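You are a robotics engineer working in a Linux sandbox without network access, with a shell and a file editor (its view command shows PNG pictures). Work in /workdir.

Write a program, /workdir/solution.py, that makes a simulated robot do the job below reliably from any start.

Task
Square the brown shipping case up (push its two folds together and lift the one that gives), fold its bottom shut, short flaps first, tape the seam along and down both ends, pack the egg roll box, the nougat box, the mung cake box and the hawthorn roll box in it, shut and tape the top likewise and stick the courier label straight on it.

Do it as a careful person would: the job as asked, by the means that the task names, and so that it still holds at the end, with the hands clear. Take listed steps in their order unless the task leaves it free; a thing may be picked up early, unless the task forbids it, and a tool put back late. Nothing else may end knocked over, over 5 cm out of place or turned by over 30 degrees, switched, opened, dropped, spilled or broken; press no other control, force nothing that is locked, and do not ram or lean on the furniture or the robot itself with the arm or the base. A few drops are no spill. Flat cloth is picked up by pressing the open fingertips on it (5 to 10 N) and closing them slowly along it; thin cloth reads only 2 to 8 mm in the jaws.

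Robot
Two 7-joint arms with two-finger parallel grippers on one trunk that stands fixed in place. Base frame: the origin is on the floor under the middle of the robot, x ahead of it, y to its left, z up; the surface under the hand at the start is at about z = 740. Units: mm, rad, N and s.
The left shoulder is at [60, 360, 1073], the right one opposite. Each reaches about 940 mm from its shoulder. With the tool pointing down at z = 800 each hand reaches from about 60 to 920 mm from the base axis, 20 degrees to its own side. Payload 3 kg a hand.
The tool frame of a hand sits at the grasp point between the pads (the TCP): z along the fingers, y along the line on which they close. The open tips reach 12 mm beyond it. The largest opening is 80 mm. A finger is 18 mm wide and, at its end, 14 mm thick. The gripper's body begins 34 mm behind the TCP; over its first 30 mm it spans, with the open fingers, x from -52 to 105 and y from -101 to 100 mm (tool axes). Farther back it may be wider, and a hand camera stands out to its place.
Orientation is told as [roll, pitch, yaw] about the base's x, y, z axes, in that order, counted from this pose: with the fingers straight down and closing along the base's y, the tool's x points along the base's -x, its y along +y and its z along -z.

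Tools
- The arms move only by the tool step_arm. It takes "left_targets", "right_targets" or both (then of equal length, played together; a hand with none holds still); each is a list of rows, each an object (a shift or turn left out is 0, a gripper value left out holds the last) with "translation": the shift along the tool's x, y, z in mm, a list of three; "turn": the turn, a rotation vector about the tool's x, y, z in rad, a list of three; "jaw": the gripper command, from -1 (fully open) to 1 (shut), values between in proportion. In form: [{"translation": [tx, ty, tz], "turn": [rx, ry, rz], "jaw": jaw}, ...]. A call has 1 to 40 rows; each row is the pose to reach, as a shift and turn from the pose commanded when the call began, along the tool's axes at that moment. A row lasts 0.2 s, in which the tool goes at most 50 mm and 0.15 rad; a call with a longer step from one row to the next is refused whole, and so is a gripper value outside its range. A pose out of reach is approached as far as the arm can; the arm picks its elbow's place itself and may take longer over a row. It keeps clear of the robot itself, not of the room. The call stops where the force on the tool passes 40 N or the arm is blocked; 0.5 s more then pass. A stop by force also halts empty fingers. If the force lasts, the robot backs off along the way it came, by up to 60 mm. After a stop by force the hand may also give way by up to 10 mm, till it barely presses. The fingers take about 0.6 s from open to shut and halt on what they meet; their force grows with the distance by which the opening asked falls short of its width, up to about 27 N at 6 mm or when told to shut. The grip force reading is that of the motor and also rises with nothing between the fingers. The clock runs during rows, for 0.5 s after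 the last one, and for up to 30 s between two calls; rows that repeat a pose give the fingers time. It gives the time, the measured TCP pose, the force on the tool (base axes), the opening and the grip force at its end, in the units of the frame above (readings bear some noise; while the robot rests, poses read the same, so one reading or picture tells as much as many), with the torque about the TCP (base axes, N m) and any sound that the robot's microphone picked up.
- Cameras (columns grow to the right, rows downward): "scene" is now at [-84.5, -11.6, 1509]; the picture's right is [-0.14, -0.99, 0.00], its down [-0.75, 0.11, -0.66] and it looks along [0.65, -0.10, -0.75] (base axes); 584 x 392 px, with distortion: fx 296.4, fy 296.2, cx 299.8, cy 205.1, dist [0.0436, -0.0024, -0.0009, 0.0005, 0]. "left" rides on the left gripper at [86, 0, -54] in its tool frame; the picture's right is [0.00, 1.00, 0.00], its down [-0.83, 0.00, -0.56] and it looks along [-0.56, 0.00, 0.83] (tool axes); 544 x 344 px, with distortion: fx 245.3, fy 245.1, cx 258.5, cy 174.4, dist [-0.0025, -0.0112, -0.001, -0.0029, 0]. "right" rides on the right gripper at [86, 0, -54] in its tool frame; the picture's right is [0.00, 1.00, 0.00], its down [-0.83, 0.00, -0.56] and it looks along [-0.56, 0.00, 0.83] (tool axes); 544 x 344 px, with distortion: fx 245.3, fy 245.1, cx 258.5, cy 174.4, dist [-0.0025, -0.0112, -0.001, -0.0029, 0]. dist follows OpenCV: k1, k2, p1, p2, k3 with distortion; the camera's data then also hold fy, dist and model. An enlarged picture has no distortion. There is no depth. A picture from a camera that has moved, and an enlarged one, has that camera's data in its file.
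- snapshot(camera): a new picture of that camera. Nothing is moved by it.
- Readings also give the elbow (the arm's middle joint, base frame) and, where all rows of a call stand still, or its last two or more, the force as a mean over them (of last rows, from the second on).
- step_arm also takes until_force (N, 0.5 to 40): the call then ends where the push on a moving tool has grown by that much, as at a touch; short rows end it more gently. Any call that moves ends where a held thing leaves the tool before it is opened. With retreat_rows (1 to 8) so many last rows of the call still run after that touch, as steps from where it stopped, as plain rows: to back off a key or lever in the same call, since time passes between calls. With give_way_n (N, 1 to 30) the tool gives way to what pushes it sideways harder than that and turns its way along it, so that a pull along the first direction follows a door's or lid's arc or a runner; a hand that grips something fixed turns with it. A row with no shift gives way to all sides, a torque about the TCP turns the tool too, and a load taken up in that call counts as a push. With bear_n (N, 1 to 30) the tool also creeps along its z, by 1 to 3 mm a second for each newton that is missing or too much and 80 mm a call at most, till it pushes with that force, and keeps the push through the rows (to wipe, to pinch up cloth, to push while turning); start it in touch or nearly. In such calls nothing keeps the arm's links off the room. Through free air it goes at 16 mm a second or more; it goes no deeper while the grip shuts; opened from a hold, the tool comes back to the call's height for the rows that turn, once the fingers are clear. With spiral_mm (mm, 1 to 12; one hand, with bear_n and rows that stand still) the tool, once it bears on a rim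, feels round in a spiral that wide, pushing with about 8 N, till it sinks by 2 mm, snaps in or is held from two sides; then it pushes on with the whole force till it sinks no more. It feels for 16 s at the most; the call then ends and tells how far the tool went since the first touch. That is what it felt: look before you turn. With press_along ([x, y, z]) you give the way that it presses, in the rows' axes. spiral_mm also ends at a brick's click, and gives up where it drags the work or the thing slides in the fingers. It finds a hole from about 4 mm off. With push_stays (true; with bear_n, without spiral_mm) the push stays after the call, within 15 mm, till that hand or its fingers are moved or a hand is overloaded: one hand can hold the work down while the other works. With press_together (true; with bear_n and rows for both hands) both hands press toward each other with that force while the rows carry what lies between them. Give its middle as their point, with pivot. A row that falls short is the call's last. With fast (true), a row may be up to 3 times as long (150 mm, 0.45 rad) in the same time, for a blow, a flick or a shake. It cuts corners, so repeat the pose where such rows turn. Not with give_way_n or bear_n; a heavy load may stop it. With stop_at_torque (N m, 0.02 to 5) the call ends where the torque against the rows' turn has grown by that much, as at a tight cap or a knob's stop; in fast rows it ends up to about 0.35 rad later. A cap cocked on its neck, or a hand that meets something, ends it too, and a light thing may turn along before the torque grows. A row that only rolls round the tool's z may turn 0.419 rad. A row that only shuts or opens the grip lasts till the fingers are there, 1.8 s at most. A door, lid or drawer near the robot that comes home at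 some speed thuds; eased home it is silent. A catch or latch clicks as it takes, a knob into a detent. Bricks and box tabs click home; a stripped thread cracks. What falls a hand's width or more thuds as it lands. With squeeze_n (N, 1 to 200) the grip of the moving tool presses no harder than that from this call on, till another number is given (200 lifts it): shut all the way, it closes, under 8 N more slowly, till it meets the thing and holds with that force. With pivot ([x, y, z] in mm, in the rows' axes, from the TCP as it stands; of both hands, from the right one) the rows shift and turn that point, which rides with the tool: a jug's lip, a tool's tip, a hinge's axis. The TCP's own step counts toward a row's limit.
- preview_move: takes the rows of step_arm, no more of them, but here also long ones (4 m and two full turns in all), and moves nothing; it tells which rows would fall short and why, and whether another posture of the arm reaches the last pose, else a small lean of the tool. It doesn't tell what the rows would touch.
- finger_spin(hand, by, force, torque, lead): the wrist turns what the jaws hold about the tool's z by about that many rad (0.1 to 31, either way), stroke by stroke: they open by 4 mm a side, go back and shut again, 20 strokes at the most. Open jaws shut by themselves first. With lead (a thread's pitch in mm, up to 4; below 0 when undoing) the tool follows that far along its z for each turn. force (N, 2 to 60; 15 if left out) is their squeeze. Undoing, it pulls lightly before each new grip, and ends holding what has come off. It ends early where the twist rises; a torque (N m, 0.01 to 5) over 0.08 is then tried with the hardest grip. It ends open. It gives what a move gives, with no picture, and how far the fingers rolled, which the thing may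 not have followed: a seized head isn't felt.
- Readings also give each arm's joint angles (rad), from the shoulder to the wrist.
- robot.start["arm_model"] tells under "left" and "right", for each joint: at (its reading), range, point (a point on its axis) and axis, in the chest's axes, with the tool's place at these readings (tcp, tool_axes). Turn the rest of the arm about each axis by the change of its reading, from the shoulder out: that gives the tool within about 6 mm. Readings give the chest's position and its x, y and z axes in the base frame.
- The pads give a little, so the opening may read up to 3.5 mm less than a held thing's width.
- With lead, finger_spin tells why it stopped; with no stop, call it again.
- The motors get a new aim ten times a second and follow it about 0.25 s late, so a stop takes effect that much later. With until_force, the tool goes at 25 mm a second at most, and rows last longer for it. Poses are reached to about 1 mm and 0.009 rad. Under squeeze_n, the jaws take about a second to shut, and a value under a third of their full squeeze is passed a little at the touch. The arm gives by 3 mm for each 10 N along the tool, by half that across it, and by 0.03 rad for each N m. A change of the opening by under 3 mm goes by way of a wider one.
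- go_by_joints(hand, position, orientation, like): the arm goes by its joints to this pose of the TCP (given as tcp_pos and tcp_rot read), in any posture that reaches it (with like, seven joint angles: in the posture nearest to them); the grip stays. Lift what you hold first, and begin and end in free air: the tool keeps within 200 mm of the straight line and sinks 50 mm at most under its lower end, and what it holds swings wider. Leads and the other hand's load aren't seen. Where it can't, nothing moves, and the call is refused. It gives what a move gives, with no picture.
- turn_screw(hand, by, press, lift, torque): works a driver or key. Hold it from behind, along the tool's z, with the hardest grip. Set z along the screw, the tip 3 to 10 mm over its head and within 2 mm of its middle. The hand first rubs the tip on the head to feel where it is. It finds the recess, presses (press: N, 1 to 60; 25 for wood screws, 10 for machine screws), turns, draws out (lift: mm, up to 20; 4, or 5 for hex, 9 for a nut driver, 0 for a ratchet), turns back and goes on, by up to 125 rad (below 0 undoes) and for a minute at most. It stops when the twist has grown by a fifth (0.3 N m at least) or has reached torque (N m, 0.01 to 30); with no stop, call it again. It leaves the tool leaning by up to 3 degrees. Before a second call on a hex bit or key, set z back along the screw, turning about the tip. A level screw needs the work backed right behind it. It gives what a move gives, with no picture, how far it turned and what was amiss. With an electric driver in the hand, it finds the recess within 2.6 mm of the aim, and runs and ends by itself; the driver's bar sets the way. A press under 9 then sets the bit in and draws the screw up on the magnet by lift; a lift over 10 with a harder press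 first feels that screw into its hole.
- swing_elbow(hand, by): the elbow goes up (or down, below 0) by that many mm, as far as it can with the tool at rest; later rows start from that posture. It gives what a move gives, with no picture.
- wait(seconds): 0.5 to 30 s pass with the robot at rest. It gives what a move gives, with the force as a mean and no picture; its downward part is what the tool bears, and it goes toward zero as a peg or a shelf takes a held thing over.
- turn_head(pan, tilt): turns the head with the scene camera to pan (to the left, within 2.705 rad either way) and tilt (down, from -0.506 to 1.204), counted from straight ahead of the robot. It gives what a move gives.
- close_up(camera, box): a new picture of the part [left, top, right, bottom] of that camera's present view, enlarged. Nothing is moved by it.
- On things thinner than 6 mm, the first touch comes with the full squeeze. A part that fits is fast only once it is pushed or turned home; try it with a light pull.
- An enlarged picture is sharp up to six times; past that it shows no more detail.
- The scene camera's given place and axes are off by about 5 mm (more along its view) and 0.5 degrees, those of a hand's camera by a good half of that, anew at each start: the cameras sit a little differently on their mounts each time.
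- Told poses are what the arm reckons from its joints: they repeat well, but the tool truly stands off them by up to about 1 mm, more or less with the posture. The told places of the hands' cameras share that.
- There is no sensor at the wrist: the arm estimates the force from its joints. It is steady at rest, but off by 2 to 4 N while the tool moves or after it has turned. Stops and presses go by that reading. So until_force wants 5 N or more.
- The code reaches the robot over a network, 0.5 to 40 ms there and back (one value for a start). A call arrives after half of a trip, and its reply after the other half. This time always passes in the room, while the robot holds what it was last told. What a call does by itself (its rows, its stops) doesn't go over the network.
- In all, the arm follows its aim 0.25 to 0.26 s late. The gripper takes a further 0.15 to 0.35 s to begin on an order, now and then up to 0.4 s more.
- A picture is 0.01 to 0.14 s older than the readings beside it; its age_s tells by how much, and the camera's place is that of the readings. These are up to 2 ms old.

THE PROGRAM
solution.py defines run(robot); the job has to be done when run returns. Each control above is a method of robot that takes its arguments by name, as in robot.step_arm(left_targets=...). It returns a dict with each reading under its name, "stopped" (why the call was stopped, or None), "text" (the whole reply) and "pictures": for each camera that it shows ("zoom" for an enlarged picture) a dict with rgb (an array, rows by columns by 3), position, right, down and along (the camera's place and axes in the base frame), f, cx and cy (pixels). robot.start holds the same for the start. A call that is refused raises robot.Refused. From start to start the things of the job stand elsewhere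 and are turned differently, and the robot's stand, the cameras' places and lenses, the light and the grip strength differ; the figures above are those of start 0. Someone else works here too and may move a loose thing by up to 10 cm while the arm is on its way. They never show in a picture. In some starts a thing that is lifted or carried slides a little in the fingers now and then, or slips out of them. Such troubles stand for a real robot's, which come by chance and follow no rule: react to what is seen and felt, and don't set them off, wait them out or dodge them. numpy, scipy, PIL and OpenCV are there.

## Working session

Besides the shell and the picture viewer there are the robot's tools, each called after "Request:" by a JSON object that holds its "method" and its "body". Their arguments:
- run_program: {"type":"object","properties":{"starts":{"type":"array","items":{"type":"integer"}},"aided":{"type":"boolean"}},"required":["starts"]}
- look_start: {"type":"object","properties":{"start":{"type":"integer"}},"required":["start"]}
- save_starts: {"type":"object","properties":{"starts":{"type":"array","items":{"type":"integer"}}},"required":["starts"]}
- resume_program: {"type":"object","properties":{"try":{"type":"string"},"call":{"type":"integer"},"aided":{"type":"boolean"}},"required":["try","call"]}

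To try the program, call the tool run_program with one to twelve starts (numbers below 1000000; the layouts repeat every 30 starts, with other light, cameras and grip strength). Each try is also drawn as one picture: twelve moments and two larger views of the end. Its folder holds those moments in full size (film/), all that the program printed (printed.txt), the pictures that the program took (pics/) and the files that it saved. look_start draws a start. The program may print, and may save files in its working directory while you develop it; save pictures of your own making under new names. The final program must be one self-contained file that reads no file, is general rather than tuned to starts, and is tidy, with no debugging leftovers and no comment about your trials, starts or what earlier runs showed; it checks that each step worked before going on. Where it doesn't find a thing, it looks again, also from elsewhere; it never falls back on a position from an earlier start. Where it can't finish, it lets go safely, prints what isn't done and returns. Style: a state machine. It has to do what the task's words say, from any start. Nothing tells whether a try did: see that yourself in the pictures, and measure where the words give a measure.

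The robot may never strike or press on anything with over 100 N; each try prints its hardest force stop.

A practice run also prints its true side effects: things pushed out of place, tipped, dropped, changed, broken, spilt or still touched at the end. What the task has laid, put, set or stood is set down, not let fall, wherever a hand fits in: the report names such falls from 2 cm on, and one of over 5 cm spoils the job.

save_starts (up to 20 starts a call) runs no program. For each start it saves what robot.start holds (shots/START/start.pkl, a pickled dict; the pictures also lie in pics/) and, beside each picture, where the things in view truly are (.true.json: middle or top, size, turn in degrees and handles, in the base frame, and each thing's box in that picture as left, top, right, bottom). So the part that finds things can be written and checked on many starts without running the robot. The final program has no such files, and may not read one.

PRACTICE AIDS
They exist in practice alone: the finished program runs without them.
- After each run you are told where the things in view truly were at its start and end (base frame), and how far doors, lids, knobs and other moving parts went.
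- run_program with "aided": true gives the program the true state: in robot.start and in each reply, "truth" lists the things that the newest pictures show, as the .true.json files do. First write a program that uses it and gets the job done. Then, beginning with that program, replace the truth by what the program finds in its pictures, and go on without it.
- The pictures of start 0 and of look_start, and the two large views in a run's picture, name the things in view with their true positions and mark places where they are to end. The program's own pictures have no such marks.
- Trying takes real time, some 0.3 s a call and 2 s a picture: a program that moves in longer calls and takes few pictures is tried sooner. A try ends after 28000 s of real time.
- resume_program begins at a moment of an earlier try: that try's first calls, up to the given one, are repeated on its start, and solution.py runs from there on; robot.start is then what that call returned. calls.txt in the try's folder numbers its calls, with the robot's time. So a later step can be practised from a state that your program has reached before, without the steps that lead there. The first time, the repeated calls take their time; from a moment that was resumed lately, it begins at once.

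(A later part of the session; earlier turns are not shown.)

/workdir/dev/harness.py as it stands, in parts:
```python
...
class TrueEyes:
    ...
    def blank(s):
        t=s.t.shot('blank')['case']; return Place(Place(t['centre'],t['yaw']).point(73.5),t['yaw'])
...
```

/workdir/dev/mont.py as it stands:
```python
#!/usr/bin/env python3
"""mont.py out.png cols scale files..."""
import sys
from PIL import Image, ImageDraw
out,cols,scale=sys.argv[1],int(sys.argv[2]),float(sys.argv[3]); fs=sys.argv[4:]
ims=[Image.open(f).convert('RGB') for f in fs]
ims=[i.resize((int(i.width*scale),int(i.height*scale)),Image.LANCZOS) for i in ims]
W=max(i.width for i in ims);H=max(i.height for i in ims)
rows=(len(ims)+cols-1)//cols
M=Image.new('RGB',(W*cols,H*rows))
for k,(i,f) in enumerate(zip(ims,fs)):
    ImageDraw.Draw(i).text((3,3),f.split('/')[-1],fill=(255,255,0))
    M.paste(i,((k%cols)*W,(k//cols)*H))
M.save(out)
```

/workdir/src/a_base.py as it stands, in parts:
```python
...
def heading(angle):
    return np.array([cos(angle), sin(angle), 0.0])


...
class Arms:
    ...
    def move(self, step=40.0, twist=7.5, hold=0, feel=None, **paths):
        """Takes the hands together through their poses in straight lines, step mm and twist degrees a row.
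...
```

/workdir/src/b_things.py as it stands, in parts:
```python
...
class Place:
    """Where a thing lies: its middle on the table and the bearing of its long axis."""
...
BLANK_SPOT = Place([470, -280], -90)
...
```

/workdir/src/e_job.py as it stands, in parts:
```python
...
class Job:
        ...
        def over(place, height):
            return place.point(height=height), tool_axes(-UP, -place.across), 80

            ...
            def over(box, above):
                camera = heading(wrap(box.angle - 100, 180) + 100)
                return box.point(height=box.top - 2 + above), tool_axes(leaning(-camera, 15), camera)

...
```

```bash
cd /workdir && cat src/e_job.py dev/harness.py dev/b.sh dev/show.sh
```

```text
# ---------------------------------------------------------------- the job

class Job:
    """The state machine. Each state does one step and returns the name of the next one."""

    def __init__(self, arms, eyes):
        self.arms = arms
        self.eyes = eyes
        self.gun_home = None
        self.gun = None
        self.case = None

    def begin(self):
        self.arms.rest(*HANDS)
        return "clear_gun"

    # ------------------------------------------------------------ the gun

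    def clear_gun(self):
        """Lays the gun aside, where the hands will not meet it."""
        self.gun_home = self.gun = self.eyes.gun(None)
        self.pick_gun(20)
        self.arms.move(right=gun_grip(GUN_SPOT, 20), step=15)
        self.put_gun(GUN_SPOT)
        return "lay_out"

    def pick_gun(self, lift):
        arms = self.arms
        arms.travel(right=[gun_grip(self.gun, 220) + (60,), gun_grip(self.gun, 130)])
        self.gun = self.eyes.gun(self.gun)
        arms.travel(right=gun_grip(self.gun, 60))
        arms.move(right=gun_grip(self.gun), step=15, hold=1)
        if not 18 < arms.grip("right", 0) < 26:
            raise Setback("the gun's handle is not in the fingers")
        arms.move(right=[gun_grip(self.gun, 20), gun_grip(self.gun, lift)], step=20)

    def put_gun(self, place):
        arms = self.arms
        arms.move(right=gun_grip(place, 20), step=30)
        arms.move(right=gun_grip(place), step=4, hold=2)
        arms.grip("right", 60)
        self.gun = place
        arms.move(right=gun_grip(place, 150))
        arms.rest("right")

    # ------------------------------------------------------------ squaring

    def lay_out(self):
        """Slides the flat case to the middle of the table."""
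        arms = self.arms

        def over(place, height):
            return place.point(height=height), tool_axes(-UP, -place.across), 80

        for _ in range(4):
            blank = self.eyes.blank()
            if blank.is_at(BLANK_SPOT, 12, 3):
                self.case = blank
                return "square"
            arms.travel(right=[over(blank, 220), over(blank, 36)], hold=2)
            if not arms.move(right=over(blank, 16), step=2, feel=6):
                raise Setback("the fingers did not meet the flat case")
            height = arms.aim["right"][0][2] - TABLE - 3
            arms.move(right=over(blank, height), step=2, hold=1)
            arms.move(right=over(BLANK_SPOT, height), step=10, twist=2.5, hold=2)
            arms.move(right=over(BLANK_SPOT, 120), step=20)
            arms.rest("right")
        raise Setback("the flat case does not stay where it is put")

    def square(self):
        """Pushes the two folds together, lifts the right one and bends the case past square so that it stays."""
        arms, case = self.arms, self.case
        right, away = case.along, case.across
        left_fold, hinge = case.point(-185), case.point(35)

        def spoke(angle):
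            return right * cos(angle) + UP * sin(angle)

        def stop(angle, squeeze, shift=0.0):
            tilt = np.interp(angle, [12, 85], [0, 54])
            axes = tool_axes(leaning(-right, tilt), right)
            height = np.interp(tilt, [0, 20, 45, 54], [2.3, 8.5, 16, 24])
            wall = ((height - CARD) / np.tan(np.radians(max(angle, 45))) * np.interp(angle, [20, 50], [0, 1])
                    - np.interp(angle, [20, 90], [0, CARD]))
            return left_fold + (shift + wall + squeeze) * right + height * UP - axes @ [8, 0, 12], axes

        def lift(angle, squeeze):
            axes = tool_axes(leaning(right, -5), -right)
            fold = hinge + CARD * UP + 150 * spoke(angle) + CARD * spoke(angle - 90)
            return fold - squeeze * right - axes @ [8, 0, np.interp(angle, [2, 30], [7, 4])], axes

        def cradle(angle, squeeze, lower, shift):
            axes = tool_axes(-spoke(83), -away)
            fold = hinge + CARD * UP + 150 * spoke(angle) + (shift + np.interp(angle, [0, 90, 180], [0, CARD, 0])) * right
            p = fold - (squeeze + 0.5) * right - (4.7 + lower) * UP - axes @ [0, -40, 12]
            upright = tool_axes(-spoke(np.interp(angle, [100, 125], [83, 91])), -away)
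            return p + (axes - upright) @ [0, 47, 12], upright

        def squeezing(steps, **pace):
            arms.move(left=[stop(a, s) for a, s in steps], right=[lift(a, s) for a, s in steps], hold=2, **pace)

        beside = {"left": stop(2, -8), "right": (at_height(lift(2, -8)[0], TABLE + 14.5), lift(2, -8)[1])}
        arms.travel(**{hand: [(p + 200 * UP, axes, 40), (p + 60 * UP, axes)] for hand, (p, axes) in beside.items()})
        arms.move(**beside, step=20, hold=2)
        squeezing([(2, 3), (2, 5), (4, 6), (6, 6), (8, 5)], step=3)
        squeezing([(10, 4), (15, 3), (20, 2)] + [(a, 1) for a in range(25, 46, 5)], step=5)
        back = [(40, 1), (30, 0), (20, 0), (15, -4), (15, -15)]
        arms.move(left=[stop(a, 0) for a, _ in back], right=[lift(a, s) for a, s in back], step=8, hold=2)
        rest = self.eyes.opening(case)

        def shift(angle):
            return np.interp(angle, [20, 85], [0, 60])

        p, axes = cradle(rest, -12, 0, 0)
        arms.move(right=[arms.shifted("right", 60 * UP, 80), (p + 60 * UP, axes), (p, axes)], hold=2)
        steps = [(rest, 3), (rest + 4, 3)] + [(a, 1) for a in range(25, 86, 5) if a > rest + 4]
        arms.move(left=[stop(a, s, shift(a)) for a, s in steps],
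                  right=[cradle(a, s, np.interp(a, [25, 60, 80], [0, 3, 7]), shift(a)) for a, s in steps],
                  step=6, twist=3.5, hold=2)
        arms.move(left=[arms.shifted("left", -25 * right + 8 * UP), arms.shifted("left", -70 * right + 150 * UP)], step=20)
        arms.move(right=[cradle(a, 0, 7 if a <= 120 else 5, 60) for a in (*range(90, 131, 5), 133)],
                  step=6, twist=3.5, hold=2)
        arms.move(right=[cradle(a, 0, np.interp(a, [100, 160], [-4, 4]), 60) for a in range(130, 99, -5)],
                  step=6, twist=3.5, hold=2)
        arms.move(right=[arms.shifted("right", 30 * right + 30 * UP), arms.shifted("right", 100 * right + 60 * UP)], step=10)
        arms.rest(*HANDS)
        return "stand"

    # ------------------------------------------------------------ turning the case

    def stand(self):
        """Takes the lying case between both hands and stands it bottom up."""
        arms = self.arms
        tube = self.eyes.tube()
        start = tube.point(75 * cos(tube.opening), 0, 78)
        high, end = CASE_SPOT.point(height=170), CASE_SPOT.point(height=126)

        def poses(middle, roll, half=108):
            angle = tube.angle + (CASE_SPOT.angle - tube.angle) * roll / 90
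            grip = turn(heading(angle), -roll) @ (35 * UP - 22 * heading(angle + 90))
            return clamp_poses(middle + grip, angle, roll - 45, 22, half)

        arms.travel(**both([poses(start + 150 * UP, 0, 170), poses(start, 0, 135)]))
        arms.move(**poses(start, 0), step=5, hold=3)
        low = start + 30 * UP
        arms.move(**both([poses(low + (high - low) * min(1, roll / 45), roll) for roll in range(0, 91, 15)]),
                  step=20, twist=6)
        arms.move(**both([poses(end + 8 * UP, 90), poses(end, 90)]), step=8, hold=2)
        arms.move(**both([poses(end, 90, 118), poses(end, 90, 140)]), step=10)
        self.leave_ends()
        return "shut_bottom"

    def leave_ends(self):
        arms = self.arms
        arms.move(left=[arms.shifted("left", 100 * UP - 30 * CASE_SPOT.along)],
                  right=[arms.shifted("right", 60 * UP + 130 * CASE_SPOT.across + 20 * CASE_SPOT.along)])
        arms.rest(*HANDS)

    def turn_over(self):
        """Turns the case from bottom up to upright."""
        arms = self.arms
        case = self.eyes.case(RIM_BOTTOM_UP, "shut")
        start, high, end = case.point(height=106), np.array([495, -160, 920.0]), CASE_SPOT.point(height=69.5)

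        def poses(point, angle, roll, half=109):
            return clamp_poses(point, angle, roll, np.interp(roll, [-180, -135, -90, -45, 0], [-45, -30, 0, 20, 25]), half)

        near = poses(start, case.angle, -180, 135)
        arms.travel(left=[(near["left"][0] + 170 * UP - 40 * case.along, *near["left"][1:]), near["left"]],
                    right=[(near["right"][0] + 90 * UP + 130 * case.across + 25 * case.along, *near["right"][1:]), near["right"]])
        arms.move(**poses(start, case.angle, -180), step=4, hold=3)
        arms.move(**both([poses(start + 30 * UP, case.angle, -180)] + [poses(high, -100, roll) for roll in range(-165, 1, 15)]
                         + [poses(end + 40 * UP, CASE_SPOT.angle, 0), poses(end + 6 * UP, CASE_SPOT.angle, 0)]),
                  step=15, twist=5.5)
        arms.move(**poses(end, CASE_SPOT.angle, 0), step=3, hold=2)
        arms.move(**both([poses(end, CASE_SPOT.angle, 0, 118), poses(end + 10 * UP, CASE_SPOT.angle, 0, 140)]), step=10)
        self.leave_ends()
        return "open_top"

    # ------------------------------------------------------------ flaps

    def spread_long_flaps(self, case, angle):
        """Bends both long flaps outward at once, so that the case is not pushed away."""
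        arms = self.arms
        arms.travel(**{hand: [(case.point(0, SIDE[hand] * 170, case.rim + 190), *spread_long(case, hand, 0)[1:]),
                              spread_long(case, hand, 0, 10, 70)] for hand in HANDS})
        arms.move(**{hand: [spread_long(case, hand, 0, 10)] + [spread_long(case, hand, -a) for a in np.linspace(0, angle, 10)]
                     for hand in HANDS}, step=8, hold=2)
        arms.move(**{hand: [spread_long(case, hand, -angle * share) for share in (0.8, 0.55, 0.35)]
                     + [spread_long(case, hand, -angle * 0.35, above=90)] for hand in HANDS}, step=15)

    def open_top(self):
        """Spreads the four top flaps, to let a hand in."""
        arms = self.arms
        case = self.eyes.case(RIM_UPRIGHT, "open")
        self.spread_long_flaps(case, 90)
        arms.travel(**{hand: [(case.point(SIDE[hand] * 100, SIDE[hand] * 110, case.rim + 150), None),
                              at_short(case, hand, 0, -1, 10, 60)] for hand in HANDS})
        arms.move(**{hand: [at_short(case, hand, 0, -1, 10)] + [at_short(case, hand, -a, -1) for a in range(0, 66, 13)]
                     for hand in HANDS}, step=8, hold=2)
        arms.move(**{hand: [at_short(case, hand, -a, -1) for a in (45, 30, 18)] + [at_short(case, hand, -18, -1, above=70)]
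                     for hand in HANDS}, step=15)
        arms.move(right=arms.shifted("right", 120 * case.across + 30 * UP))
        arms.rest(*HANDS)
        return "pack"

    def shut_bottom(self):
        self.case = self.eyes.case(RIM_BOTTOM_UP, "open")
        self.spread_long_flaps(self.case, 65)
        self.fold_flaps(self.case, 0, -34, 120)
        return "tape_bottom"

    def shut_top(self):
        self.case = self.eyes.case(RIM_UPRIGHT, "spread")
        self.fold_flaps(self.case, -32, -45, 110)
        return "tape_top"

    def fold_flaps(self, case, short_from, long_from, short_to):
        """Folds the short flaps, then the long ones, and leaves the left hand holding all of them down."""
        arms = self.arms
        arms.travel(**{hand: [(case.point(SIDE[hand] * 150, SIDE[hand] * 60, case.rim + 170), at_short(case, hand, 0, 1)[1]),
                              at_short(case, hand, short_from, 1, 14, 60)] for hand in HANDS})
        angles = np.linspace(short_from, short_to, 13)
        arms.move(**{hand: [at_short(case, hand, short_from, 1, 10)] + [at_short(case, hand, a, 1) for a in angles]
                     for hand in HANDS}, step=9, hold=2)
        arms.move(**{hand: [at_short(case, hand, a, 1) for a in (105, 90, 75, 60, 45)] + [at_short(case, hand, 45, 1, above=70)]
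                     for hand in HANDS}, step=15)

        def on_short_flaps(height, gap=80):
            return hold_top(case, height - SHORT_FLAP_DROP, 0, -58, tilt=0)[:2] + (gap,)

        arms.travel(right=[arms.shifted("right", 150 * case.across), fold_long(case, "right", long_from, 15, 70)])
        arms.travel(left=on_short_flaps(110))
        arms.move(left=on_short_flaps(55), right=fold_long(case, "right", long_from, 10))
        arms.move(left=[on_short_flaps(38), on_short_flaps(28, 72), on_short_flaps(18, 66), on_short_flaps(-4, 62)],
                  step=5, hold=2)
        angles = np.linspace(long_from, 88, 12)
        arms.move(right=[fold_long(case, "right", a) for a in angles] + [fold_long(case, "right", 90, -2.5)], step=8, hold=2)

        arms.move(left=[on_short_flaps(110), fold_long(case, "left", long_from, 15, 70), fold_long(case, "left", long_from, 10)],
                  step=25)
        arms.move(left=[fold_long(case, "left", a) for a in angles], step=8)
        pivot = np.array([-2.0, -21.0])
        arms.move(left=[hold_top(case, 0, *(pivot + 47 * np.array([cos(yaw), sin(yaw)])), yaw) for yaw in range(0, 27, 13)],
                  twist=4)
        arms.move(left=arms.shifted("left", -4 * UP), step=2, hold=2)
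        arms.move(right=[arms.shifted("right", 30 * UP + 20 * case.across), arms.shifted("right", 120 * UP + 130 * case.across)],
                  step=20)
        arms.rest("right")

    # ------------------------------------------------------------ taping

    def tape_bottom(self):
        self.tape(GUN_SPOT)
        return "turn_over"

    def tape_top(self):
        self.tape(GUN_SPOT)
        return "label"

    def tape(self, gun_place):
        """Runs the gun up one end, along the seam and down the other end, and cuts the tape there."""
        arms = self.arms
        case = self.case = self.eyes.case(self.case.rim, "held")
        self.pick_gun(250)
        level = tool_axes(-UP, -case.across)
        waiting = gun_pose(case, -165, 1100 - TABLE - case.rim - ROLLER_REACH, 0)
        arms.travel(right=[([600, -330, 1080], level)])
        arms.swing("right", ([600, -330, 1080], level), [-1.3, 0.6, 1.2, 2.0, -0.6, 1.0, 0.3])
        arms.travel(right=[(waiting[0], None), waiting])

        def run(*steps, **pace):
            arms.move(right=[gun_pose(case, *step) for step in steps], **pace)

        run((-150, -48, 0), (-134, -48, 0), step=20, hold=4)
        arms.sounds.clear()
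        for wall in np.arange(-126, -110, 1.5):
            run((wall, -48, 0), step=3, hold=3)
            if "rip" in arms.sounds:
                break
        else:
            raise Setback("the tape did not take")
        edge = wall + 7
        run((wall, -2, 0), step=3)
        run(*[(edge - 7.5 * cos(a), 10.5 * sin(a), a / 9) for a in range(15, 91, 15)], step=3, hold=3)
        run((edge + 12, 9.5, 10), step=5, hold=3)
        run((-40, 9.5, 10), step=5, hold=3)
        arms.move(left=[arms.shifted("left", 18 * UP), hold_top(case, 15, 10, -56), hold_top(case, 4, 10, -56)], step=15)
        arms.move(left=hold_top(case, -4, 10, -56), step=2, hold=3)
        for x in (0, 35, 70):
            run((x, 9.5, 10), step=5, hold=3)
        end = edge + 223
        run((end - 5, 9.5, 10), step=5, hold=3)
        run((end + 3, 9.5, 10), (end + 13, 8, 10), (end + 17, 4, 20), (end + 17, 0, 58), step=8, twist=4.5, hold=3)
        run((end + 15, -8, 58), (end + 9, -12, 58), step=3, hold=3)
        run((end + 9, -52, 58), step=4, hold=3)
        arms.sounds.clear()
        for lean in (50, 44, 38, 32, 26):
            run((end + 11 + max(0, 41 - lean) * 0.45, -52, lean), step=4, hold=3)
            if "snap" in arms.sounds:
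                break
        else:
            raise Setback("the tape was not cut")
        arms.move(right=[gun_pose(case, 160, -40, lean), gun_pose(case, 170, 40, 26)],
                  left=[arms.shifted("left", 60 * UP), arms.shifted("left", 100 * UP - 120 * case.across)], step=20)
        arms.rest("left")
        arms.travel(right=[gun_pose(case, 0, 80, 0), waiting, (None, level), ([600, -330, 1080], None), gun_grip(gun_place, 250)])
        self.put_gun(gun_place)

    # ------------------------------------------------------------ packing

    def pack(self):
        arms = self.arms
        case = self.eyes.case(RIM_UPRIGHT, "spread")
        for name, (height, along, lean, beneath) in BOXES.items():
            box = self.eyes.box(name, None)

            def over(box, above):
                camera = heading(wrap(box.angle - 100, 180) + 100)
                return box.point(height=box.top - 2 + above), tool_axes(leaning(-camera, 15), camera)

            arms.travel(left=[over(box, 220) + (62,), over(box, 110)])
            box = self.eyes.box(name, box)
            arms.travel(left=over(box, 45))
            arms.move(left=over(box, 0), step=15, hold=1)
            if not 42 < arms.grip("left", 0) < 52:
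                raise Setback(f"the {name} is not in the fingers")
            arms.move(left=[over(box, 20), over(box, 200)], step=25)
            tip = turn(case.across, lean)
            axes = tip @ tool_axes(leaning(case.across, 15), -case.across)
            middle = case.point(along, 0, 10 + beneath + height / 2 * cos(lean) + 24 * abs(sin(lean)))
            p = middle + tip @ UP * (height / 2 - 2)
            arms.travel(left=(at_height(p, 990), axes))
            arms.move(left=(p + 60 * UP, axes), step=20)
            arms.move(left=(p, axes), step=6, hold=2)
            arms.grip("left", 56)
            arms.move(left=[(p + 50 * UP, axes), (at_height(p, 990), axes)], step=15)
        arms.rest("left")
        return "shut_top"

    def label(self):
        return None


# ======================= dev harness
from PIL import Image
np.set_printoptions(precision=1,suppress=True,linewidth=200)
_log=open('log.txt','w')
def log(*a): print(*a,file=_log,flush=True)
import traceback,sys
class Tap:
    """counts and logs calls"""
    def __init__(s,robot,base): s.r=robot; s.n=base; s.start=robot.start; s.Refused=robot.Refused; s.T={}; s.k=0
    def __getattr__(s,name):
        def f(**kw):
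            r=getattr(s.r,name)(**kw); s.n+=1
            fr=[x for x in traceback.extract_stack() if x.name not in('f','call','_play','move','travel','swing','grip','run','<module>','squeezing')][-1]
            if 'left_tcp_pos' in r:
                hs=[h for h in HANDS if h+'_targets' in kw or kw.get('hand')==h]
                t=' '.join(f"{h[0].upper()}{np.array(r[h+'_tcp_pos'])} F{np.array(r.get(h+'_mean force') or r[h+'_force']).round()} g{r[h+'_finger_gap']:.0f} q{np.array(r[h+'_joint angles'])}" for h in hs)
                if 'tape' in fr.name: t+=f" Tb{np.array(r['right_torque'])@CASE_SPOT.across*1000:.0f} g{r['right_finger_gap']}"
                x=r.get('heard') or ''
                if r['stopped']: x+=' STOP '+r['stopped'][:100]
                if 'out of reach' in r['text']: x+=' REACH '+[l for l in r['text'].split('\n') if 'out of reach' in l][0][:170]
                log(f"{s.n} {fr.name}",' '.join(t.split()),x)
            if 'truth' in r and 'pictures' in r and r['pictures']:
                s.now={t['name'].replace('brown shipping ',''):t for t in r['truth']}; s.T.update(s.now)
            return r
        return f
    def shot(s,tag,cam='scene',box=None):
        if cam=='scene' and box is None: box=s.box([490,-200,830],300)
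        r=s.snapshot(camera=cam) if box in(None,0) else s.close_up(camera=cam,box=box)
        s.k+=1; Image.fromarray(next(iter(r['pictures'].values()))['rgb']).save(f'v{s.k:02d}_{tag}_{s.n}.png')
        T=getattr(s,'now',{}); c=T.get('case',{})
        sh=lambda n:''.join(w[0] if w not in('back','bottom') else {'back':'b','bottom':'B'}[w] for w in n.split()[1:])
        log(f'{s.n} SHOT {tag}',c.get('centre'),c.get('yaw'),c.get('tilt'),' '.join(f"{sh(n)}={t['now']:.0f}" for n,t in sorted(T.items()) if 'now' in t))
        return T
    def box(s,p,w):
        if 'cam' not in s.__dict__: s.cam=s.snapshot(camera='scene')['pictures']['scene']
        c=s.cam; d=np.array(p)-c['position']; u=c['cx']+c['f']*(d@c['right'])/(d@c['along']); v=c['cy']+c['f']*(d@c['down'])/(d@c['along'])
        return [max(0,int(u-w/2)),max(0,int(v-w/3)),min(583,int(u+w/2)),min(391,int(v+w/3))]
class TrueEyes:
    def __init__(s,tap): s.t=tap
    def gun(s,near):
        T=s.t.shot('gun','right') if near else s.t.shot('all','scene',0)
        t=T.get('red tape gun') or s.t.shot('gunr','right').get('red tape gun')
        if t is None: log('NO GUN'); return near or Place([520,-500],-10)
        p=Place(t['centre'],t['yaw']); p=Place(p.point(37.8,5.6),t['yaw']); log('gun',p.middle,p.angle,t['tilt']); return p
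    def blank(s):
        t=s.t.shot('blank')['case']; return Place(Place(t['centre'],t['yaw']).point(73.5),t['yaw'])
    def opening(s,case):
        T=s.t.shot('opening'); return T['case left wall']['now']
    def tube(s):
        T=s.t.shot('tube'); t=T['case']; return Place(t['centre'],t['yaw'],opening=180-T['case back wall']['now'] if 'case back wall' in T else T['case left wall']['now'])
    def case(s,rim,kind):
        T=s.t.shot(kind); t=T.get('case') or s.t.T['case']; sh=next((T[n]['now'] for n in('case left wall','case right wall') if n in T),87.5)
        p=Place(t['centre'],t['yaw']); sg=1 if rim>150 else -1
        p=Place(p.point(75*cos(sh),sg*76.75),t['yaw'],rim=rim); log('case',p.middle,p.angle); return p
    def box(s,name,near):
        T=s.t.shot('box','left') if near else s.t.shot('all','scene',0)
        t=T.get(name) or s.t.T[name]; log(name,t['centre'],t['yaw'],t['tilt']); return Place(t['centre'],t['yaw'],top=t['foot_top_z'][1]-TABLE)
def run(robot):
    tap=Tap(robot,BASE)
    if 'left_tcp_pos' not in robot.start: tap.start=tap.wait(seconds=.5)
    job=Job(Arms(tap),TrueEyes(tap)); job.gun=GUN_SPOT; job.tap=tap; state=FIRST
    setup(job)
    try:
        while state and state!=LAST:
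            log('==',state,'from call',tap.n); state=getattr(job,state)()
        log('== end at call',tap.n)
    except Exception: log(traceback.format_exc())
    tap.shot('end')
def setup(job): pass
#!/bin/bash
# b.sh FIRST LAST BASE [extra.py] : dev build
cd /workdir; cat src/*.py dev/harness.py $4 > solution.py; echo "FIRST,LAST,BASE='$1','$2',$3" >> solution.py; python3 -m py_compile solution.py && rm -rf __pycache__
#!/bin/bash
# show.sh [cols] [scale] [glob] : latest run's log + montage /tmp/a.png
cd /workdir; d=$(ls -d runs/*/ | sort -V | tail -1); f=$(find $d -name log.txt | head -1); dd=$(dirname $f)
echo $d; grep -v "^left_\|^right_\|^chest\|^head" $f | cut -c1-230; tail -5 $d/printed.txt
ls $dd/${3:-v*}.png >/dev/null 2>&1 && dev/mont.py /tmp/a.png ${1:-3} ${2:-0.9} $dd/${3:-v*}.png
```

```bash
cd /workdir; dev/show.sh 3 0.9 | cut -c1-200; cat dev/e1.py dev/e2.py | head -80; ls runs | tail -5; ls runs/044_start0
```

```text
runs/044_start0/
== begin from call 0
1 rest L[ 419.7 340. 1039.6] F[ 1. -1. 2.] g80 q[ 0.2 -0.6 -0.1 2.7 -0.1 1. 0.1] R[ 430.1 -479.8 1040. ] F[1. 2. 2.] g80 q[-0.1 -0.5 -0.2 2.6 -0.1 1. -0.2] 
2 rest L[ 420.1 339.9 1040.1] F[-0. -0. 0.] g80 q[ 0. -0.6 0. 2.7 0. 1. 0. ] 
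3 rest R[ 430.1 -479.5 1039.9] F[0. 2. 2.] g80 q[-0.3 -0.5 0. 2.6 0. 1. -0.3] 
== clear_gun from call 3
4 SHOT all [445.0, -214.0, 742.0] -74.0 0 bBf=0 btf=0 bw=178 fBf=0 lBf=0 lw=2
gun [ 510.3 -626.3  740. ] -21.0 0
5 pick_gun R[ 431.2 -623.1 899.7] F[-0. 2. 3.] g60 q[-0.5 0. -0.1 2.5 0. 0.6 -0.3] 
6 SHOT gun [445.0, -214.0, 742.0] -74.0 0 bBf=0 btf=0 bw=178 rBf=-0 rtf=-0 rw=2
gun [ 510.3 -626.3  740. ] -21.0 0
7 pick_gun R[ 430.5 -622.7 829.6] F[0. 3. 3.] g60 q[-0.5 0.2 -0.1 2.5 0.1 0.4 -0.3] 
8 pick_gun R[ 430.9 -622.8 768.7] F[1. 2. 2.] g60 q[-0.5 0.4 -0.1 2.5 0.1 0.2 -0.3] 
9 pick_gun R[ 430.8 -622.8 768.9] F[0. 2. 3.] g22 q[-0.5 0.4 -0.1 2.5 0.1 0.2 -0.3] 
10 pick_gun R[ 430.6 -623.3 788.2] F[ 1. 2. -2.] g22 q[-0.5 0.3 -0.1 2.5 0.1 0.3 -0.3] 
11 clear_gun R[ 455.8 -634.7 788.9] F[ 0. 1. -2.] g22 q[-0.5 0.4 -0.1 2.4 0.1 0.3 -0.4] 
12 put_gun R[ 455.9 -634.5 788.9] F[ 1. 2. -2.] g22 q[-0.5 0.4 -0.1 2.4 0.1 0.3 -0.4] 
13 put_gun R[ 455.9 -634.4 769.1] F[ 2. 2. -1.] g22 q[-0.5 0.4 -0. 2.4 0.1 0.3 -0.4] 
14 put_gun R[ 456. -634.2 769. ] F[-0. 2. 3.] g60 q[-0.5 0.4 -0. 2.4 0.1 0.3 -0.5] 
15 put_gun R[ 456.2 -634. 918.8] F[ 1. 1. -0.] g60 q[-0.5 0. -0.1 2.5 0. 0.6 -0.4] 
16 rest R[ 430.6 -480.5 1039.2] F[1. 0. 2.] g80 q[-0.4 -0.4 0.1 2.6 0. 1. -0.3] 
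17 rest R[ 429.8 -480.5 1040.5] F[1. 1. 4.] g80 q[-0.3 -0.5 0. 2.6 0. 1. -0.3] 
== lay_out from call 17
19 SHOT blank [445.0, -214.0, 742.0] -74.0 0 bBf=0 btf=0 bw=178 fBf=0 rBf=-0 rtf=-0 rw=2
20 lay_out R[ 465.3 -284.9 775.8] F[-0. 0. 3.] g80 q[-0. 0.3 0.2 2.6 -0.3 0.2 0.1] 
21 lay_out R[ 465.4 -284.8 765.4] F[-0. 0. -2.] g80 q[-0. 0.4 0.1 2.6 -0.3 0.2 0.1]  STOP stopped in row 7 (right hand): the force on the tool changed by as much as was asked; the commanded 
22 lay_out R[ 465.5 -284.7 764.9] F[-0. -2. 8.] g80 q[ 0. 0.4 0.1 2.6 -0.3 0.2 0.1] 
23 lay_out R[ 470.9 -279.7 764.8] F[ 1. -2. 5.] g80 q[ 0.1 0.4 0.1 2.6 -0.2 0.2 0.3] 
24 lay_out R[ 469.2 -279.9 859. ] F[ 1. -1. -4.] g80 q[-0. 0.1 0.2 2.7 -0. 0.4 0.2] 
25 rest R[ 428.6 -479.7 1039.5] F[ 0. 1. -3.] g80 q[-0.2 -0.5 -0.1 2.6 -0.1 1. -0.3] 
26 rest R[ 430.2 -479.3 1040. ] F[ 1. 0. -2.] g80 q[-0.3 -0.5 0. 2.6 0. 1. -0.3] 
27 SHOT blank [453.0, -208.0, 742.0] -79.0 0 bBf=0 btf=0 bw=178 fBf=0 rBf=-0 rtf=-0 rw=2
28 lay_out R[ 466.5 -280.1 776.1] F[ 1. -0. -2.] g80 q[-0. 0.3 0.2 2.6 -0.3 0.2 0.2] 
29 lay_out R[ 466.8 -280.5 765.2] F[0. 0. 1.] g80 q[-0. 0.4 0.1 2.6 -0.3 0.2 0.2]  STOP stopped in row 7 (right hand): the force on the tool changed by as much as was asked; the commanded 
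30 lay_out R[ 467.3 -279.7 764.8] F[-1. -0. 7.] g80 q[ 0. 0.4 0.1 2.6 -0.3 0.2 0.2] 
31 lay_out R[ 471.3 -278.7 764.6] F[0. 0. 6.] g80 q[ 0. 0.4 0.1 2.6 -0.2 0.2 0.4] 
32 lay_out R[ 469.7 -278.9 859.8] F[1. 0. 1.] g80 q[-0.1 0.1 0.2 2.7 -0. 0.4 0.2] 
33 rest R[ 430.4 -479.3 1040.5] F[-0. 0. -2.] g80 q[-0.2 -0.5 -0.1 2.6 -0. 1. -0.3] 
34 rest R[ 430.5 -479.9 1040.6] F[ 1. -1. -2.] g80 q[-0.3 -0.4 0. 2.6 0. 1. -0.3] 
35 SHOT blank [456.0, -207.0, 742.0] -81.0 0 bBf=0 btf=0 bw=178 fBf=0 rBf=-0 rtf=-0 rw=2
36 lay_out R[ 467.4 -279.6 776.1] F[ 1. -0. -1.] g80 q[-0. 0.3 0.2 2.6 -0.3 0.2 0.3] 
37 lay_out R[ 467.4 -279.9 765.2] F[-1. 2. 1.] g80 q[-0. 0.4 0.1 2.6 -0.3 0.2 0.3]  STOP stopped in row 7 (right hand): the force on the tool changed by as much as was asked; the commanded 
38 lay_out R[ 468. -279.2 764.7] F[-3. -1. 8.] g80 q[ 0. 0.4 0.1 2.6 -0.3 0.2 0.3] 
39 lay_out R[ 471.5 -279.1 764.9] F[-0. -0. 8.] g80 q[ 0. 0.4 0.1 2.6 -0.3 0.2 0.4] 
40 lay_out R[ 469.7 -279.1 859.7] F[-0. 0. -0.] g80 q[-0.1 0.1 0.3 2.7 -0. 0.4 0.2] 
41 rest R[ 430. -480. 1039.5] F[-0. 1. 0.] g80 q[-0.2 -0.5 -0.1 2.6 -0. 1. -0.3] 
42 rest R[ 430. -480. 1039.5] F[-1. 2. -0.] g80 q[-0.3 -0.5 0. 2.6 0. 1. -0.3] 
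43 SHOT blank [458.0, -206.0, 742.0] -82.0 0 bBf=0 btf=0 bw=178 fBf=0 rBf=-0 rtf=-0 rw=2
44 lay_out R[ 467.7 -278.6 775.9] F[-1. -0. 1.] g80 q[-0.1 0.3 0.2 2.6 -0.3 0.2 0.3] 
45 lay_out R[ 468.7 -278.2 765. ] F[0. 1. 1.] g80 q[-0. 0.4 0.2 2.6 -0.3 0.2 0.3]  STOP stopped in row 8 (right hand): the force on the tool changed by as much as was asked; the commanded 
46 lay_out R[ 468.2 -278.7 764.7] F[0. 4. 7.] g80 q[-0. 0.4 0.1 2.6 -0.3 0.2 0.3] 
47 lay_out R[ 470.6 -280.4 764.7] F[1. 2. 7.] g80 q[ 0. 0.4 0.1 2.6 -0.3 0.2 0.4] 
48 lay_out R[ 469.7 -279.7 859.9] F[ 1. 1. -1.] g80 q[-0.1 0.1 0.3 2.7 -0. 0.4 0.2] 
49 rest R[ 430.3 -479.4 1040.8] F[ 0. 3. -0.] g80 q[-0.3 -0.5 -0. 2.6 -0. 1. -0.3] 
50 rest R[ 430.1 -479.6 1040.6] F[-1. 2. -0.] g80 q[-0.3 -0.5 0. 2.6 0. 1. -0.3] 
Traceback (most recent call last):
  File "solution.py", line 765, in run
    log('==',state,'from call',tap.n); state=getattr(job,state)()
                                             ~~~~~~~~~~~~~~~~~~^^
  File "solution.py", line 424, in lay_out
    raise Setback("the flat case does not stay where it is put")
<run_path>.Setback: the flat case does not stay where it is put

51 SHOT end [460.0, -207.0, 742.0] -83.0 0 bBf=0 btf=0 bw=178 fBf=0 rBf=-0 rtf=-0 rw=2
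def cframe(T):
    c=T['case']; yaw=rad(c['yaw']); e=np.array([np.cos(yaw),np.sin(yaw),0]); f=np.cross(Z,e)
    return np.array([*c['centre'][:2],740.]),e,f
def run(robot):
    g=Rig(robot); T=g.truth(robot.start); O,e,f=cframe(T)
    M=O+75*e
    R=frame(-Z,-f)
    g.move(right=[(M+120*Z,R,80),(M+35*Z,R)])
    g.move(right=(M+10*Z,R),until_force=5,step=2); g.state('on')
    z=g.p['right'][2]-3
    g.move(right=([M[0],M[1],z],R),hold=3); g.state('pressed')
    g.move(right=([470,-215,z],R0),step=10,turn=.03,hold=2); g.state('dragged')
    g.move(right=([470,-215,z+200],R0))
    T=g.zoom('drag',M+50*Z,260); O,e,f=cframe(T)
    A=O-110*e; B=O+110*e; C=O+260*e
    tl=30;tr=15
    RL=frame(-Z*np.cos(rad(tl))+e*np.sin(rad(tl)),e)
    RR=frame(-Z*np.cos(rad(tr))-e*np.sin(rad(tr)),-e)
    g.move(left=(A-40*e+120*Z,RL,50),right=(C+30*e+120*Z,RR,50)); g.joints()
    g.move(left=(A-30*e+22*Z,RL),right=(C+30*e+22*Z,RR))
    r=g.move(left=(A-30*e,RL),until_force=5,step=2); g.state('L table')
    r=g.move(right=(C+30*e,RR),until_force=5,step=2); g.state('R table')
    zl=g.p['left'][2]+1; zr=g.p['right'][2]+1
    g.move(left=(A-30*e+(zl-740)*Z,RL),right=(C+30*e+(zr-740)*Z,RR),hold=2)
    g.move(left=(A-14*e+(zl-740)*Z,RL),hold=2); g.state('stop')
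    r=g.move(right=(C-10*e+(zr-740)*Z,RR),until_force=7,step=2); g.state('touch')
    g.move(right=(g.p['right']-4*e,RR),hold=3); g.zoom('touch',B+50*Z,260)
    p=g.p['right']; off=p-C; log('off',off)
    for ths in [(2,4,6,8,10,12),(15,20,25,30),(40,50,60),(70,80,90)]:
        g.move(right=[(B+150*(e*np.cos(rad(t))+Z*np.sin(rad(t)))+off-e*min(t,10)*.3-Z*min(t/2,20),RR) for t in ths],step=6,hold=2)
        g.zoom(f't{ths[-1]}',B+50*Z,260)
    g.move(right=(g.p['right']+150*e,RR),step=10,hold=5); g.zoom('rel',B+50*Z,260)
    g.call('wait',seconds=5); g.zoom('rel5',B+50*Z,260)
def run(robot):
    g=Rig(robot); V=[470,-200,800]
    T=g.zoom('s',V,260)
    O,e,f=cframe(T); O=O-1.5*e; A=O-110*e; B=O+110*e; C=O+260*e
    def left(t,sq,sh):
        tl=np.interp(t,[12,85],[0,54]); R=tilt(e,tl)
        h=np.interp(tl,[0,20,45,54],[2.3,8.5,16,24])
        corner=A+sh*e+h*Z+e*(h-3.5)/np.tan(rad(max(t,45)))*np.interp(t,[20,50],[0,1])-e*np.interp(t,[20,90],[0,3.5])
        return (corner-R@[8,0,12]+sq*e,R)
    RR=tilt(-e,-5)
    def right(t,sq): return (B+3.5*Z+150*arc(e,t)+3.5*arc(e,t-90)-sq*e-RR@[8,0,np.interp(t,[2,30],[7,4])],RR)
    l=left(2,-8,0); r=right(2,-8); r=(np.r_[r[0][:2],754.5],RR)
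    g.move(left=[(l[0]+80*Z,l[1],40),l],right=[(r[0]+80*Z,RR,40),r],hold=2); g.state('down')
    L=[(2,3),(2,5),(4,6),(6,6),(8,5)]
    g.move(left=[left(t,s,0) for t,s in L],right=[right(t,s) for t,s in L],step=3,hold=2); g.zoom('t8',V,260)
    L=[(10,4),(15,3),(20,2),(25,1),(30,1),(35,1),(40,1),(45,1)]
    g.move(left=[left(t,s,0) for t,s in L],right=[right(t,s) for t,s in L],step=5,hold=2); g.zoom('t45',V,260)
    L=[(40,1),(30,0),(20,0),(15,-4),(15,-15)]
    g.move(left=[left(t,0,0) for t,s in L],right=[right(t,s) for t,s in L],step=8,hold=2); T=g.zoom('rest',V,260)
    t0=T['case left wall']['now']
    tip=np.array([0,-40,12.]); tin=np.array([0,47,12.])
    def cradle(t,sq,dn,sh):
        Q=frame(-arc(e,83),-f)      # tool y points left (-e)
        Cc=B+sh*e+3.5*Z+150*arc(e,t)+np.interp(t,[0,90,180],[0,3.5,0])*e
        p=Cc-sq*e-(4.7+dn)*Z-.5*e-Q@tip
        Q2=frame(-arc(e,np.interp(t,[100,125],[83,91])),-f)
        return p+Q@tin-Q2@tin,Q2
    c=cradle(t0,-12,0,0)
    g.move(right=[(g.p['right']+60*Z,RR,80),(c[0]+60*Z,c[1]),c],hold=2); g.zoom('cradle',V,260)
    sh=lambda t:np.interp(t,[20,85],[0,125])
    def seq(L,tag,both=True):
        g.move(left=[left(t,s,sh(t)) for t,s,d in L] if both else None,right=[cradle(t,s,d,sh(t)) for t,s,d in L],step=6,turn=.06,hold=2); return g.zoom(tag,V,260)
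    seq([(t0,3,0),(t0+4,3,0),(20,2,0)]+[(t,1,np.interp(t,[25,60],[0,3])) for t in range(25,61,5)],'t60')
    seq([(t,1,np.interp(t,[65,80],[4,7])) for t in range(65,86,5)],'t85')
    g.move(left=[(g.p['left']-30*e,None),(g.p['left']-120*e+150*Z,None),([450,200,1000],R0)],step=20); g.zoom('leftoff',V,260)
    seq([(t,0,7) for t in range(90,121,5)],'t120',False)
    seq([(t,0,5) for t in range(125,171,5)],'t170',False)
    seq([(t,0,np.interp(t,[100,160],[-4,4])) for t in range(160,99,-5)],'back',False)
    g.move(right=[(g.p['right']+30*e+30*Z,None),(g.p['right']+100*e+60*Z,None)],step=10,hold=5); T=g.zoom('rel',V,260)
040_start0
041_start0
042_start0
043_start0
044_start0
calls.txt
film
film.png
log.txt
pics
printed.txt
solution.py
v01_all_4.png
v02_gun_6.png
v03_blank_19.png
v04_blank_27.png
v05_blank_35.png
v06_blank_43.png
v07_end_51.png
```

View /workdir/start0/pics/000_scene.png

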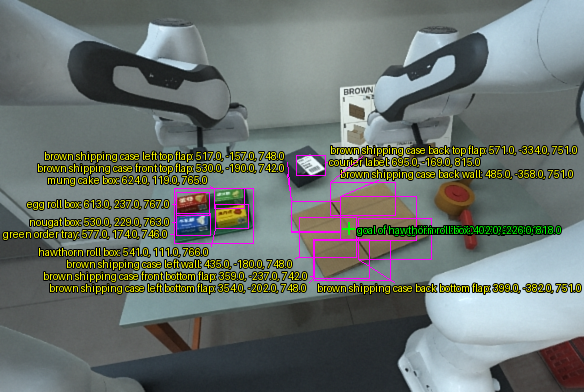

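```bash
cd /workdir && python3 - <<'E'
s=open('src/e_job.py').read()
s=s.replace('''            arms.move(right=over(BLANK_SPOT, height), step=10, twist=2.5, hold=2)
''','''            # Card turns under the fingers only while it slides, so the hand stirs as it turns.
            twist = BLANK_SPOT.angle - blank.angle
            loops = int(abs(twist) / 10 + 0.8)
            way = [Place(blank.middle + (BLANK_SPOT.middle - blank.middle) * k + 14 * (heading(360 * loops * k) - heading(0)),
                         blank.angle + twist * k) for k in np.linspace(0, 1, 8 * loops + 2)]
            arms.move(right=[over(place, height) for place in way], step=14, hold=2)
''')
open('src/e_job.py','w').write(s)
E
dev/b.sh lay_out shut_bottom 17
```

```text
(no output)
```

Request:
{"method": "resume_program", "body": {"try": "044_start0", "call": 17, "aided": true}}

```text
start 0: the program ran to its end; ended at 59 s after 16 calls; force stops 1, the hardest at 44 N; side effects: none; picture: runs/045_start0/film.png
truly, at the start (base frame, mm): brown shipping case middle [445.0, -214.0, 742.0], turned -74.0 degrees; egg roll box middle [613.0, 237.0, 767.0], turned -82.0 degrees; brown shipping case inside top [402.0, -226.0, 818.0], turned -74.0 degrees; nougat box middle [530.0, 229.0, 763.0], turned -87.0 degrees; mung cake box middle [624.0, 119.0, 765.0], turned -88.0 degrees; hawthorn roll box middle [541.0, 111.0, 766.0], turned -83.0 degrees; courier label middle [695.0, -169.0, 815.0], turned -65.0 degrees; brown shipping case back wall middle [485.0, -358.0, 751.0], turned to 178.0 degrees (shut 90.0, open 0.0); brown shipping case back top flap middle [571.0, -334.0, 751.0], turned to 0.0 degrees (shut 90.0, open 0.0); brown shipping case back bottom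 flap middle [399.0, -382.0, 751.0], turned to 0.0 degrees (shut 90.0, open 0.0); green order tray middle [577.0, 174.0, 746.0], turned -175.0 degrees; brown shipping case front top flap middle [530.0, -190.0, 742.0], turned to 0.0 degrees (shut 90.0, open 0.0); brown shipping case left wall middle [435.0, -180.0, 748.0], turned to 2.0 degrees (shut 90.0, open 0.0); brown shipping case front bottom flap middle [359.0, -237.0, 742.0], turned to 0.0 degrees (shut 90.0, open 0.0); brown shipping case left top flap middle [517.0, -157.0, 748.0], turned to 0.0 degrees (shut 90.0, open 0.0); brown shipping case left bottom flap middle [354.0, -202.0, 748.0], turned to 0.0 degrees (shut 90.0, open 0.0)
truly, at the end (base frame, mm): brown shipping case middle [470.0, -197.0, 742.0], turned -88.0 degrees; egg roll box middle [613.0, 237.0, 767.0], turned -82.0 degrees; brown shipping case inside top [426.0, -199.0, 819.0], turned -88.0 degrees; nougat box middle [530.0, 229.0, 763.0], turned -87.0 degrees; mung cake box middle [624.0, 119.0, 765.0], turned -88.0 degrees; hawthorn roll box middle [541.0, 111.0, 766.0], turned -83.0 degrees; courier label middle [695.0, -169.0, 815.0], turned -65.0 degrees; brown shipping case left wall middle [469.0, -162.0, 748.0], turned to 2.0 degrees (shut 90.0, open 0.0); brown shipping case left bottom flap middle [384.0, -165.0, 748.0], turned to 0.2 degrees (shut 90.0, open 0.0); brown shipping case left top flap middle [554.0, -160.0, 748.0], turned to 0.1 degrees (shut 90.0, open 0.0); brown shipping case back wall middle [475.0, -347.0, 751.0], turned to 178.0 degrees (shut 90.0, open 0.0); brown shipping case front bottom flap middle [382.0, -200.0, 742.0], turned to -0.0 degrees (shut 90.0, open 0.0); brown shipping case front top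 flap middle [559.0, -195.0, 742.0], turned to -0.0 degrees (shut 90.0, open 0.0); brown shipping case back bottom flap middle [386.0, -350.0, 751.0], turned to 0.4 degrees (shut 90.0, open 0.0); brown shipping case back top flap middle [564.0, -345.0, 751.0], turned to 0.3 degrees (shut 90.0, open 0.0); red tape gun middle [497.0, -626.0, 769.0], turned -12.0 degrees
truly, parts that move: brown shipping case back wall turns from 90 (shut) to 0 (open) degrees: 178 at the start, 178 to 178 on the way, 178 at the end; brown shipping case back top flap turns from 90 (shut) to 0 (open) degrees: 0 at the start, 0 to 0.3 on the way, 0.3 at the end; brown shipping case back bottom flap turns from 90 (shut) to 0 (open) degrees: 0 at the start, 0 to 0.4 on the way, 0.4 at the end; brown shipping case front top flap turns from 90 (shut) to 0 (open) degrees: 0 at the start, 0 to 0 on the way, -0 at the end; brown shipping case left wall turns from 90 (shut) to 0 (open) degrees: 2 at the start, 2 to 2 on the way, 2 at the end; brown shipping case front bottom flap turns from 90 (shut) to 0 (open) degrees: 0 at the start, 0 to 0.1 on the way, -0 at the end; brown shipping case left top flap turns from 90 (shut) to 0 (open) degrees: 0 at the start, 0 to 0.1 on the way, 0.1 at the end; brown shipping case left bottom flap turns from 90 (shut) to 0 (open) degrees: 0 at the start, 0 to 0.2 on the way, 0.2 at the end
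```

```bash
cd /workdir && dev/show.sh 3 0.9 | cut -c1-170 | grep -v " rest "
```

```text
runs/045_start0/
== lay_out from call 17
19 SHOT blank [445.0, -214.0, 742.0] -74.0 0 bBf=0 btf=0 bw=178 fBf=0 lBf=0 lw=2
20 lay_out R[ 465.9 -285. 775.3] F[-0. 1. 3.] g80 q[-0. 0.3 0.2 2.6 -0.3 0.2 0.1] 
21 lay_out R[ 466.1 -284.6 765.1] F[-1. -1. -1.] g80 q[-0. 0.4 0.1 2.6 -0.3 0.2 0.1]  STOP stopped in row 8 (right hand): the force on the tool changed by as much as was 
22 lay_out R[ 466. -284.6 765. ] F[-0. -1. 8.] g80 q[-0. 0.4 0.1 2.6 -0.3 0.1 0.1] 
23 lay_out R[ 470.2 -280.4 764.6] F[-1. -3. 8.] g80 q[ 0.1 0.4 0.1 2.6 -0.2 0.2 0.4] 
24 lay_out R[ 469.3 -280.3 859.5] F[-1. 1. -3.] g80 q[-0. 0.1 0.2 2.7 -0. 0.4 0.2] 
27 SHOT blank [468.0, -207.0, 742.0] -88.0 0 bBf=0 btf=0 bw=178 fBf=0 ftf=0 lBf=0 lw=2
== square from call 27
28 square L[444.8 100.6 991.2] F[ 3. 1. -1.] g40 q[ 0.7 -0.1 -0.1 2.5 -0. 0.8 -2.1] R[ 457.3 -480.3 991.2] F[ 1. 2. -2.] g40 q[-0.5 -0.3 0.2 2.6 0. 0.8 0.6] 
29 square L[462.3 -79.9 814.4] F[3. 0. 0.] g40 q[ 0.3 0.6 0.6 2. -0.6 0.7 -3.5] R[ 477.1 -480.1 814.8] F[ 2. 4. -4.] g40 q[-0.6 0.2 0.2 2.6 -0.5 0.3 1.6] 
30 square L[463.5 -79. 753.6] F[ 3. 2. -1.] g40 q[ 0.3 0.8 0.5 2. -0.7 0.6 -3.4] R[ 477.4 -480.6 754.7] F[ 4. 4. -5.] g40 q[-0.5 0.4 0.1 2.5 -0.7 0.2 1.8] 
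31 square L[464.4 -86.6 753.3] F[ 2. 17. 1.] g40 q[ 0.3 0.8 0.5 1.9 -0.7 0.6 -3.4] R[ 477.4 -472.1 768.5] F[ 5. -12. -5.] g40 q[-0.4 0.4 0.1 2.6 -0.6 0.2 1.8] 
32 square L[466.1 -73.9 755. ] F[ 2. 1. -1.] g40 q[ 0. 0.9 0.6 2.1 -0.9 0.2 -3.4] R[ 478. -449.3 852. ] F[ 2. 3. -4.] g40 q[-0.5 0.1 0.3 2.6 -0.3 0.4 1.6]  STOP stopped i
Traceback (most recent call last):
  File "solution.py", line 770, in run
    log('==',state,'from call',tap.n); state=getattr(job,state)()
                                             ~~~~~~~~~~~~~~~~~~^^
  File "solution.py", line 467, in square
    squeezing([(10, 4), (15, 3), (20, 2)] + [(a, 1) for a in range(25, 46, 5)], step=5)
    ~~~~~~~~~^^^^^^^^^^^^^^^^^^^^^^^^^^^^^^^^^^^^^^^^^^^^^^^^^^^^^^^^^^^^^^^^^^^^^^^^^^
  File "solution.py", line 461, in squeezing
    arms.move(left=[stop(a, s) for a, s in steps], right=[lift(a, s) for a, s in steps], hold=2, **pace)
    ~~~~~~~~~^^^^^^^^^^^^^^^^^^^^^^^^^^^^^^^^^^^^^^^^^^^^^^^^^^^^^^^^^^^^^^^^^^^^^^^^^^^^^^^^^^^^^^^^^^^
  File "solution.py", line 150, in move
    return self._play({hand: r + r[-1:] * hold for hand, r in rows.items()}, feel)
           ~~~~~~~~~~^^^^^^^^^^^^^^^^^^^^^^^^^^^^^^^^^^^^^^^^^^^^^^^^^^^^^^^^^^^^^
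  File "solution.py", line 213, in _play
    raise Setback(f"a move was cut short ({reply['stopped'] or 'out of reach'})")
<run_path>.Setback: a move was cut short (stopped in row 22 (right hand): the force on the tool passed its limit at 44 N (the readings are from after the stop); the comma

33 SHOT end [470.0, -197.0, 742.0] -88.0 0 bBf=0 btf=0 bw=178 fBf=-0 ftf=-0 lBf=0 ltf=0 lw=2
```

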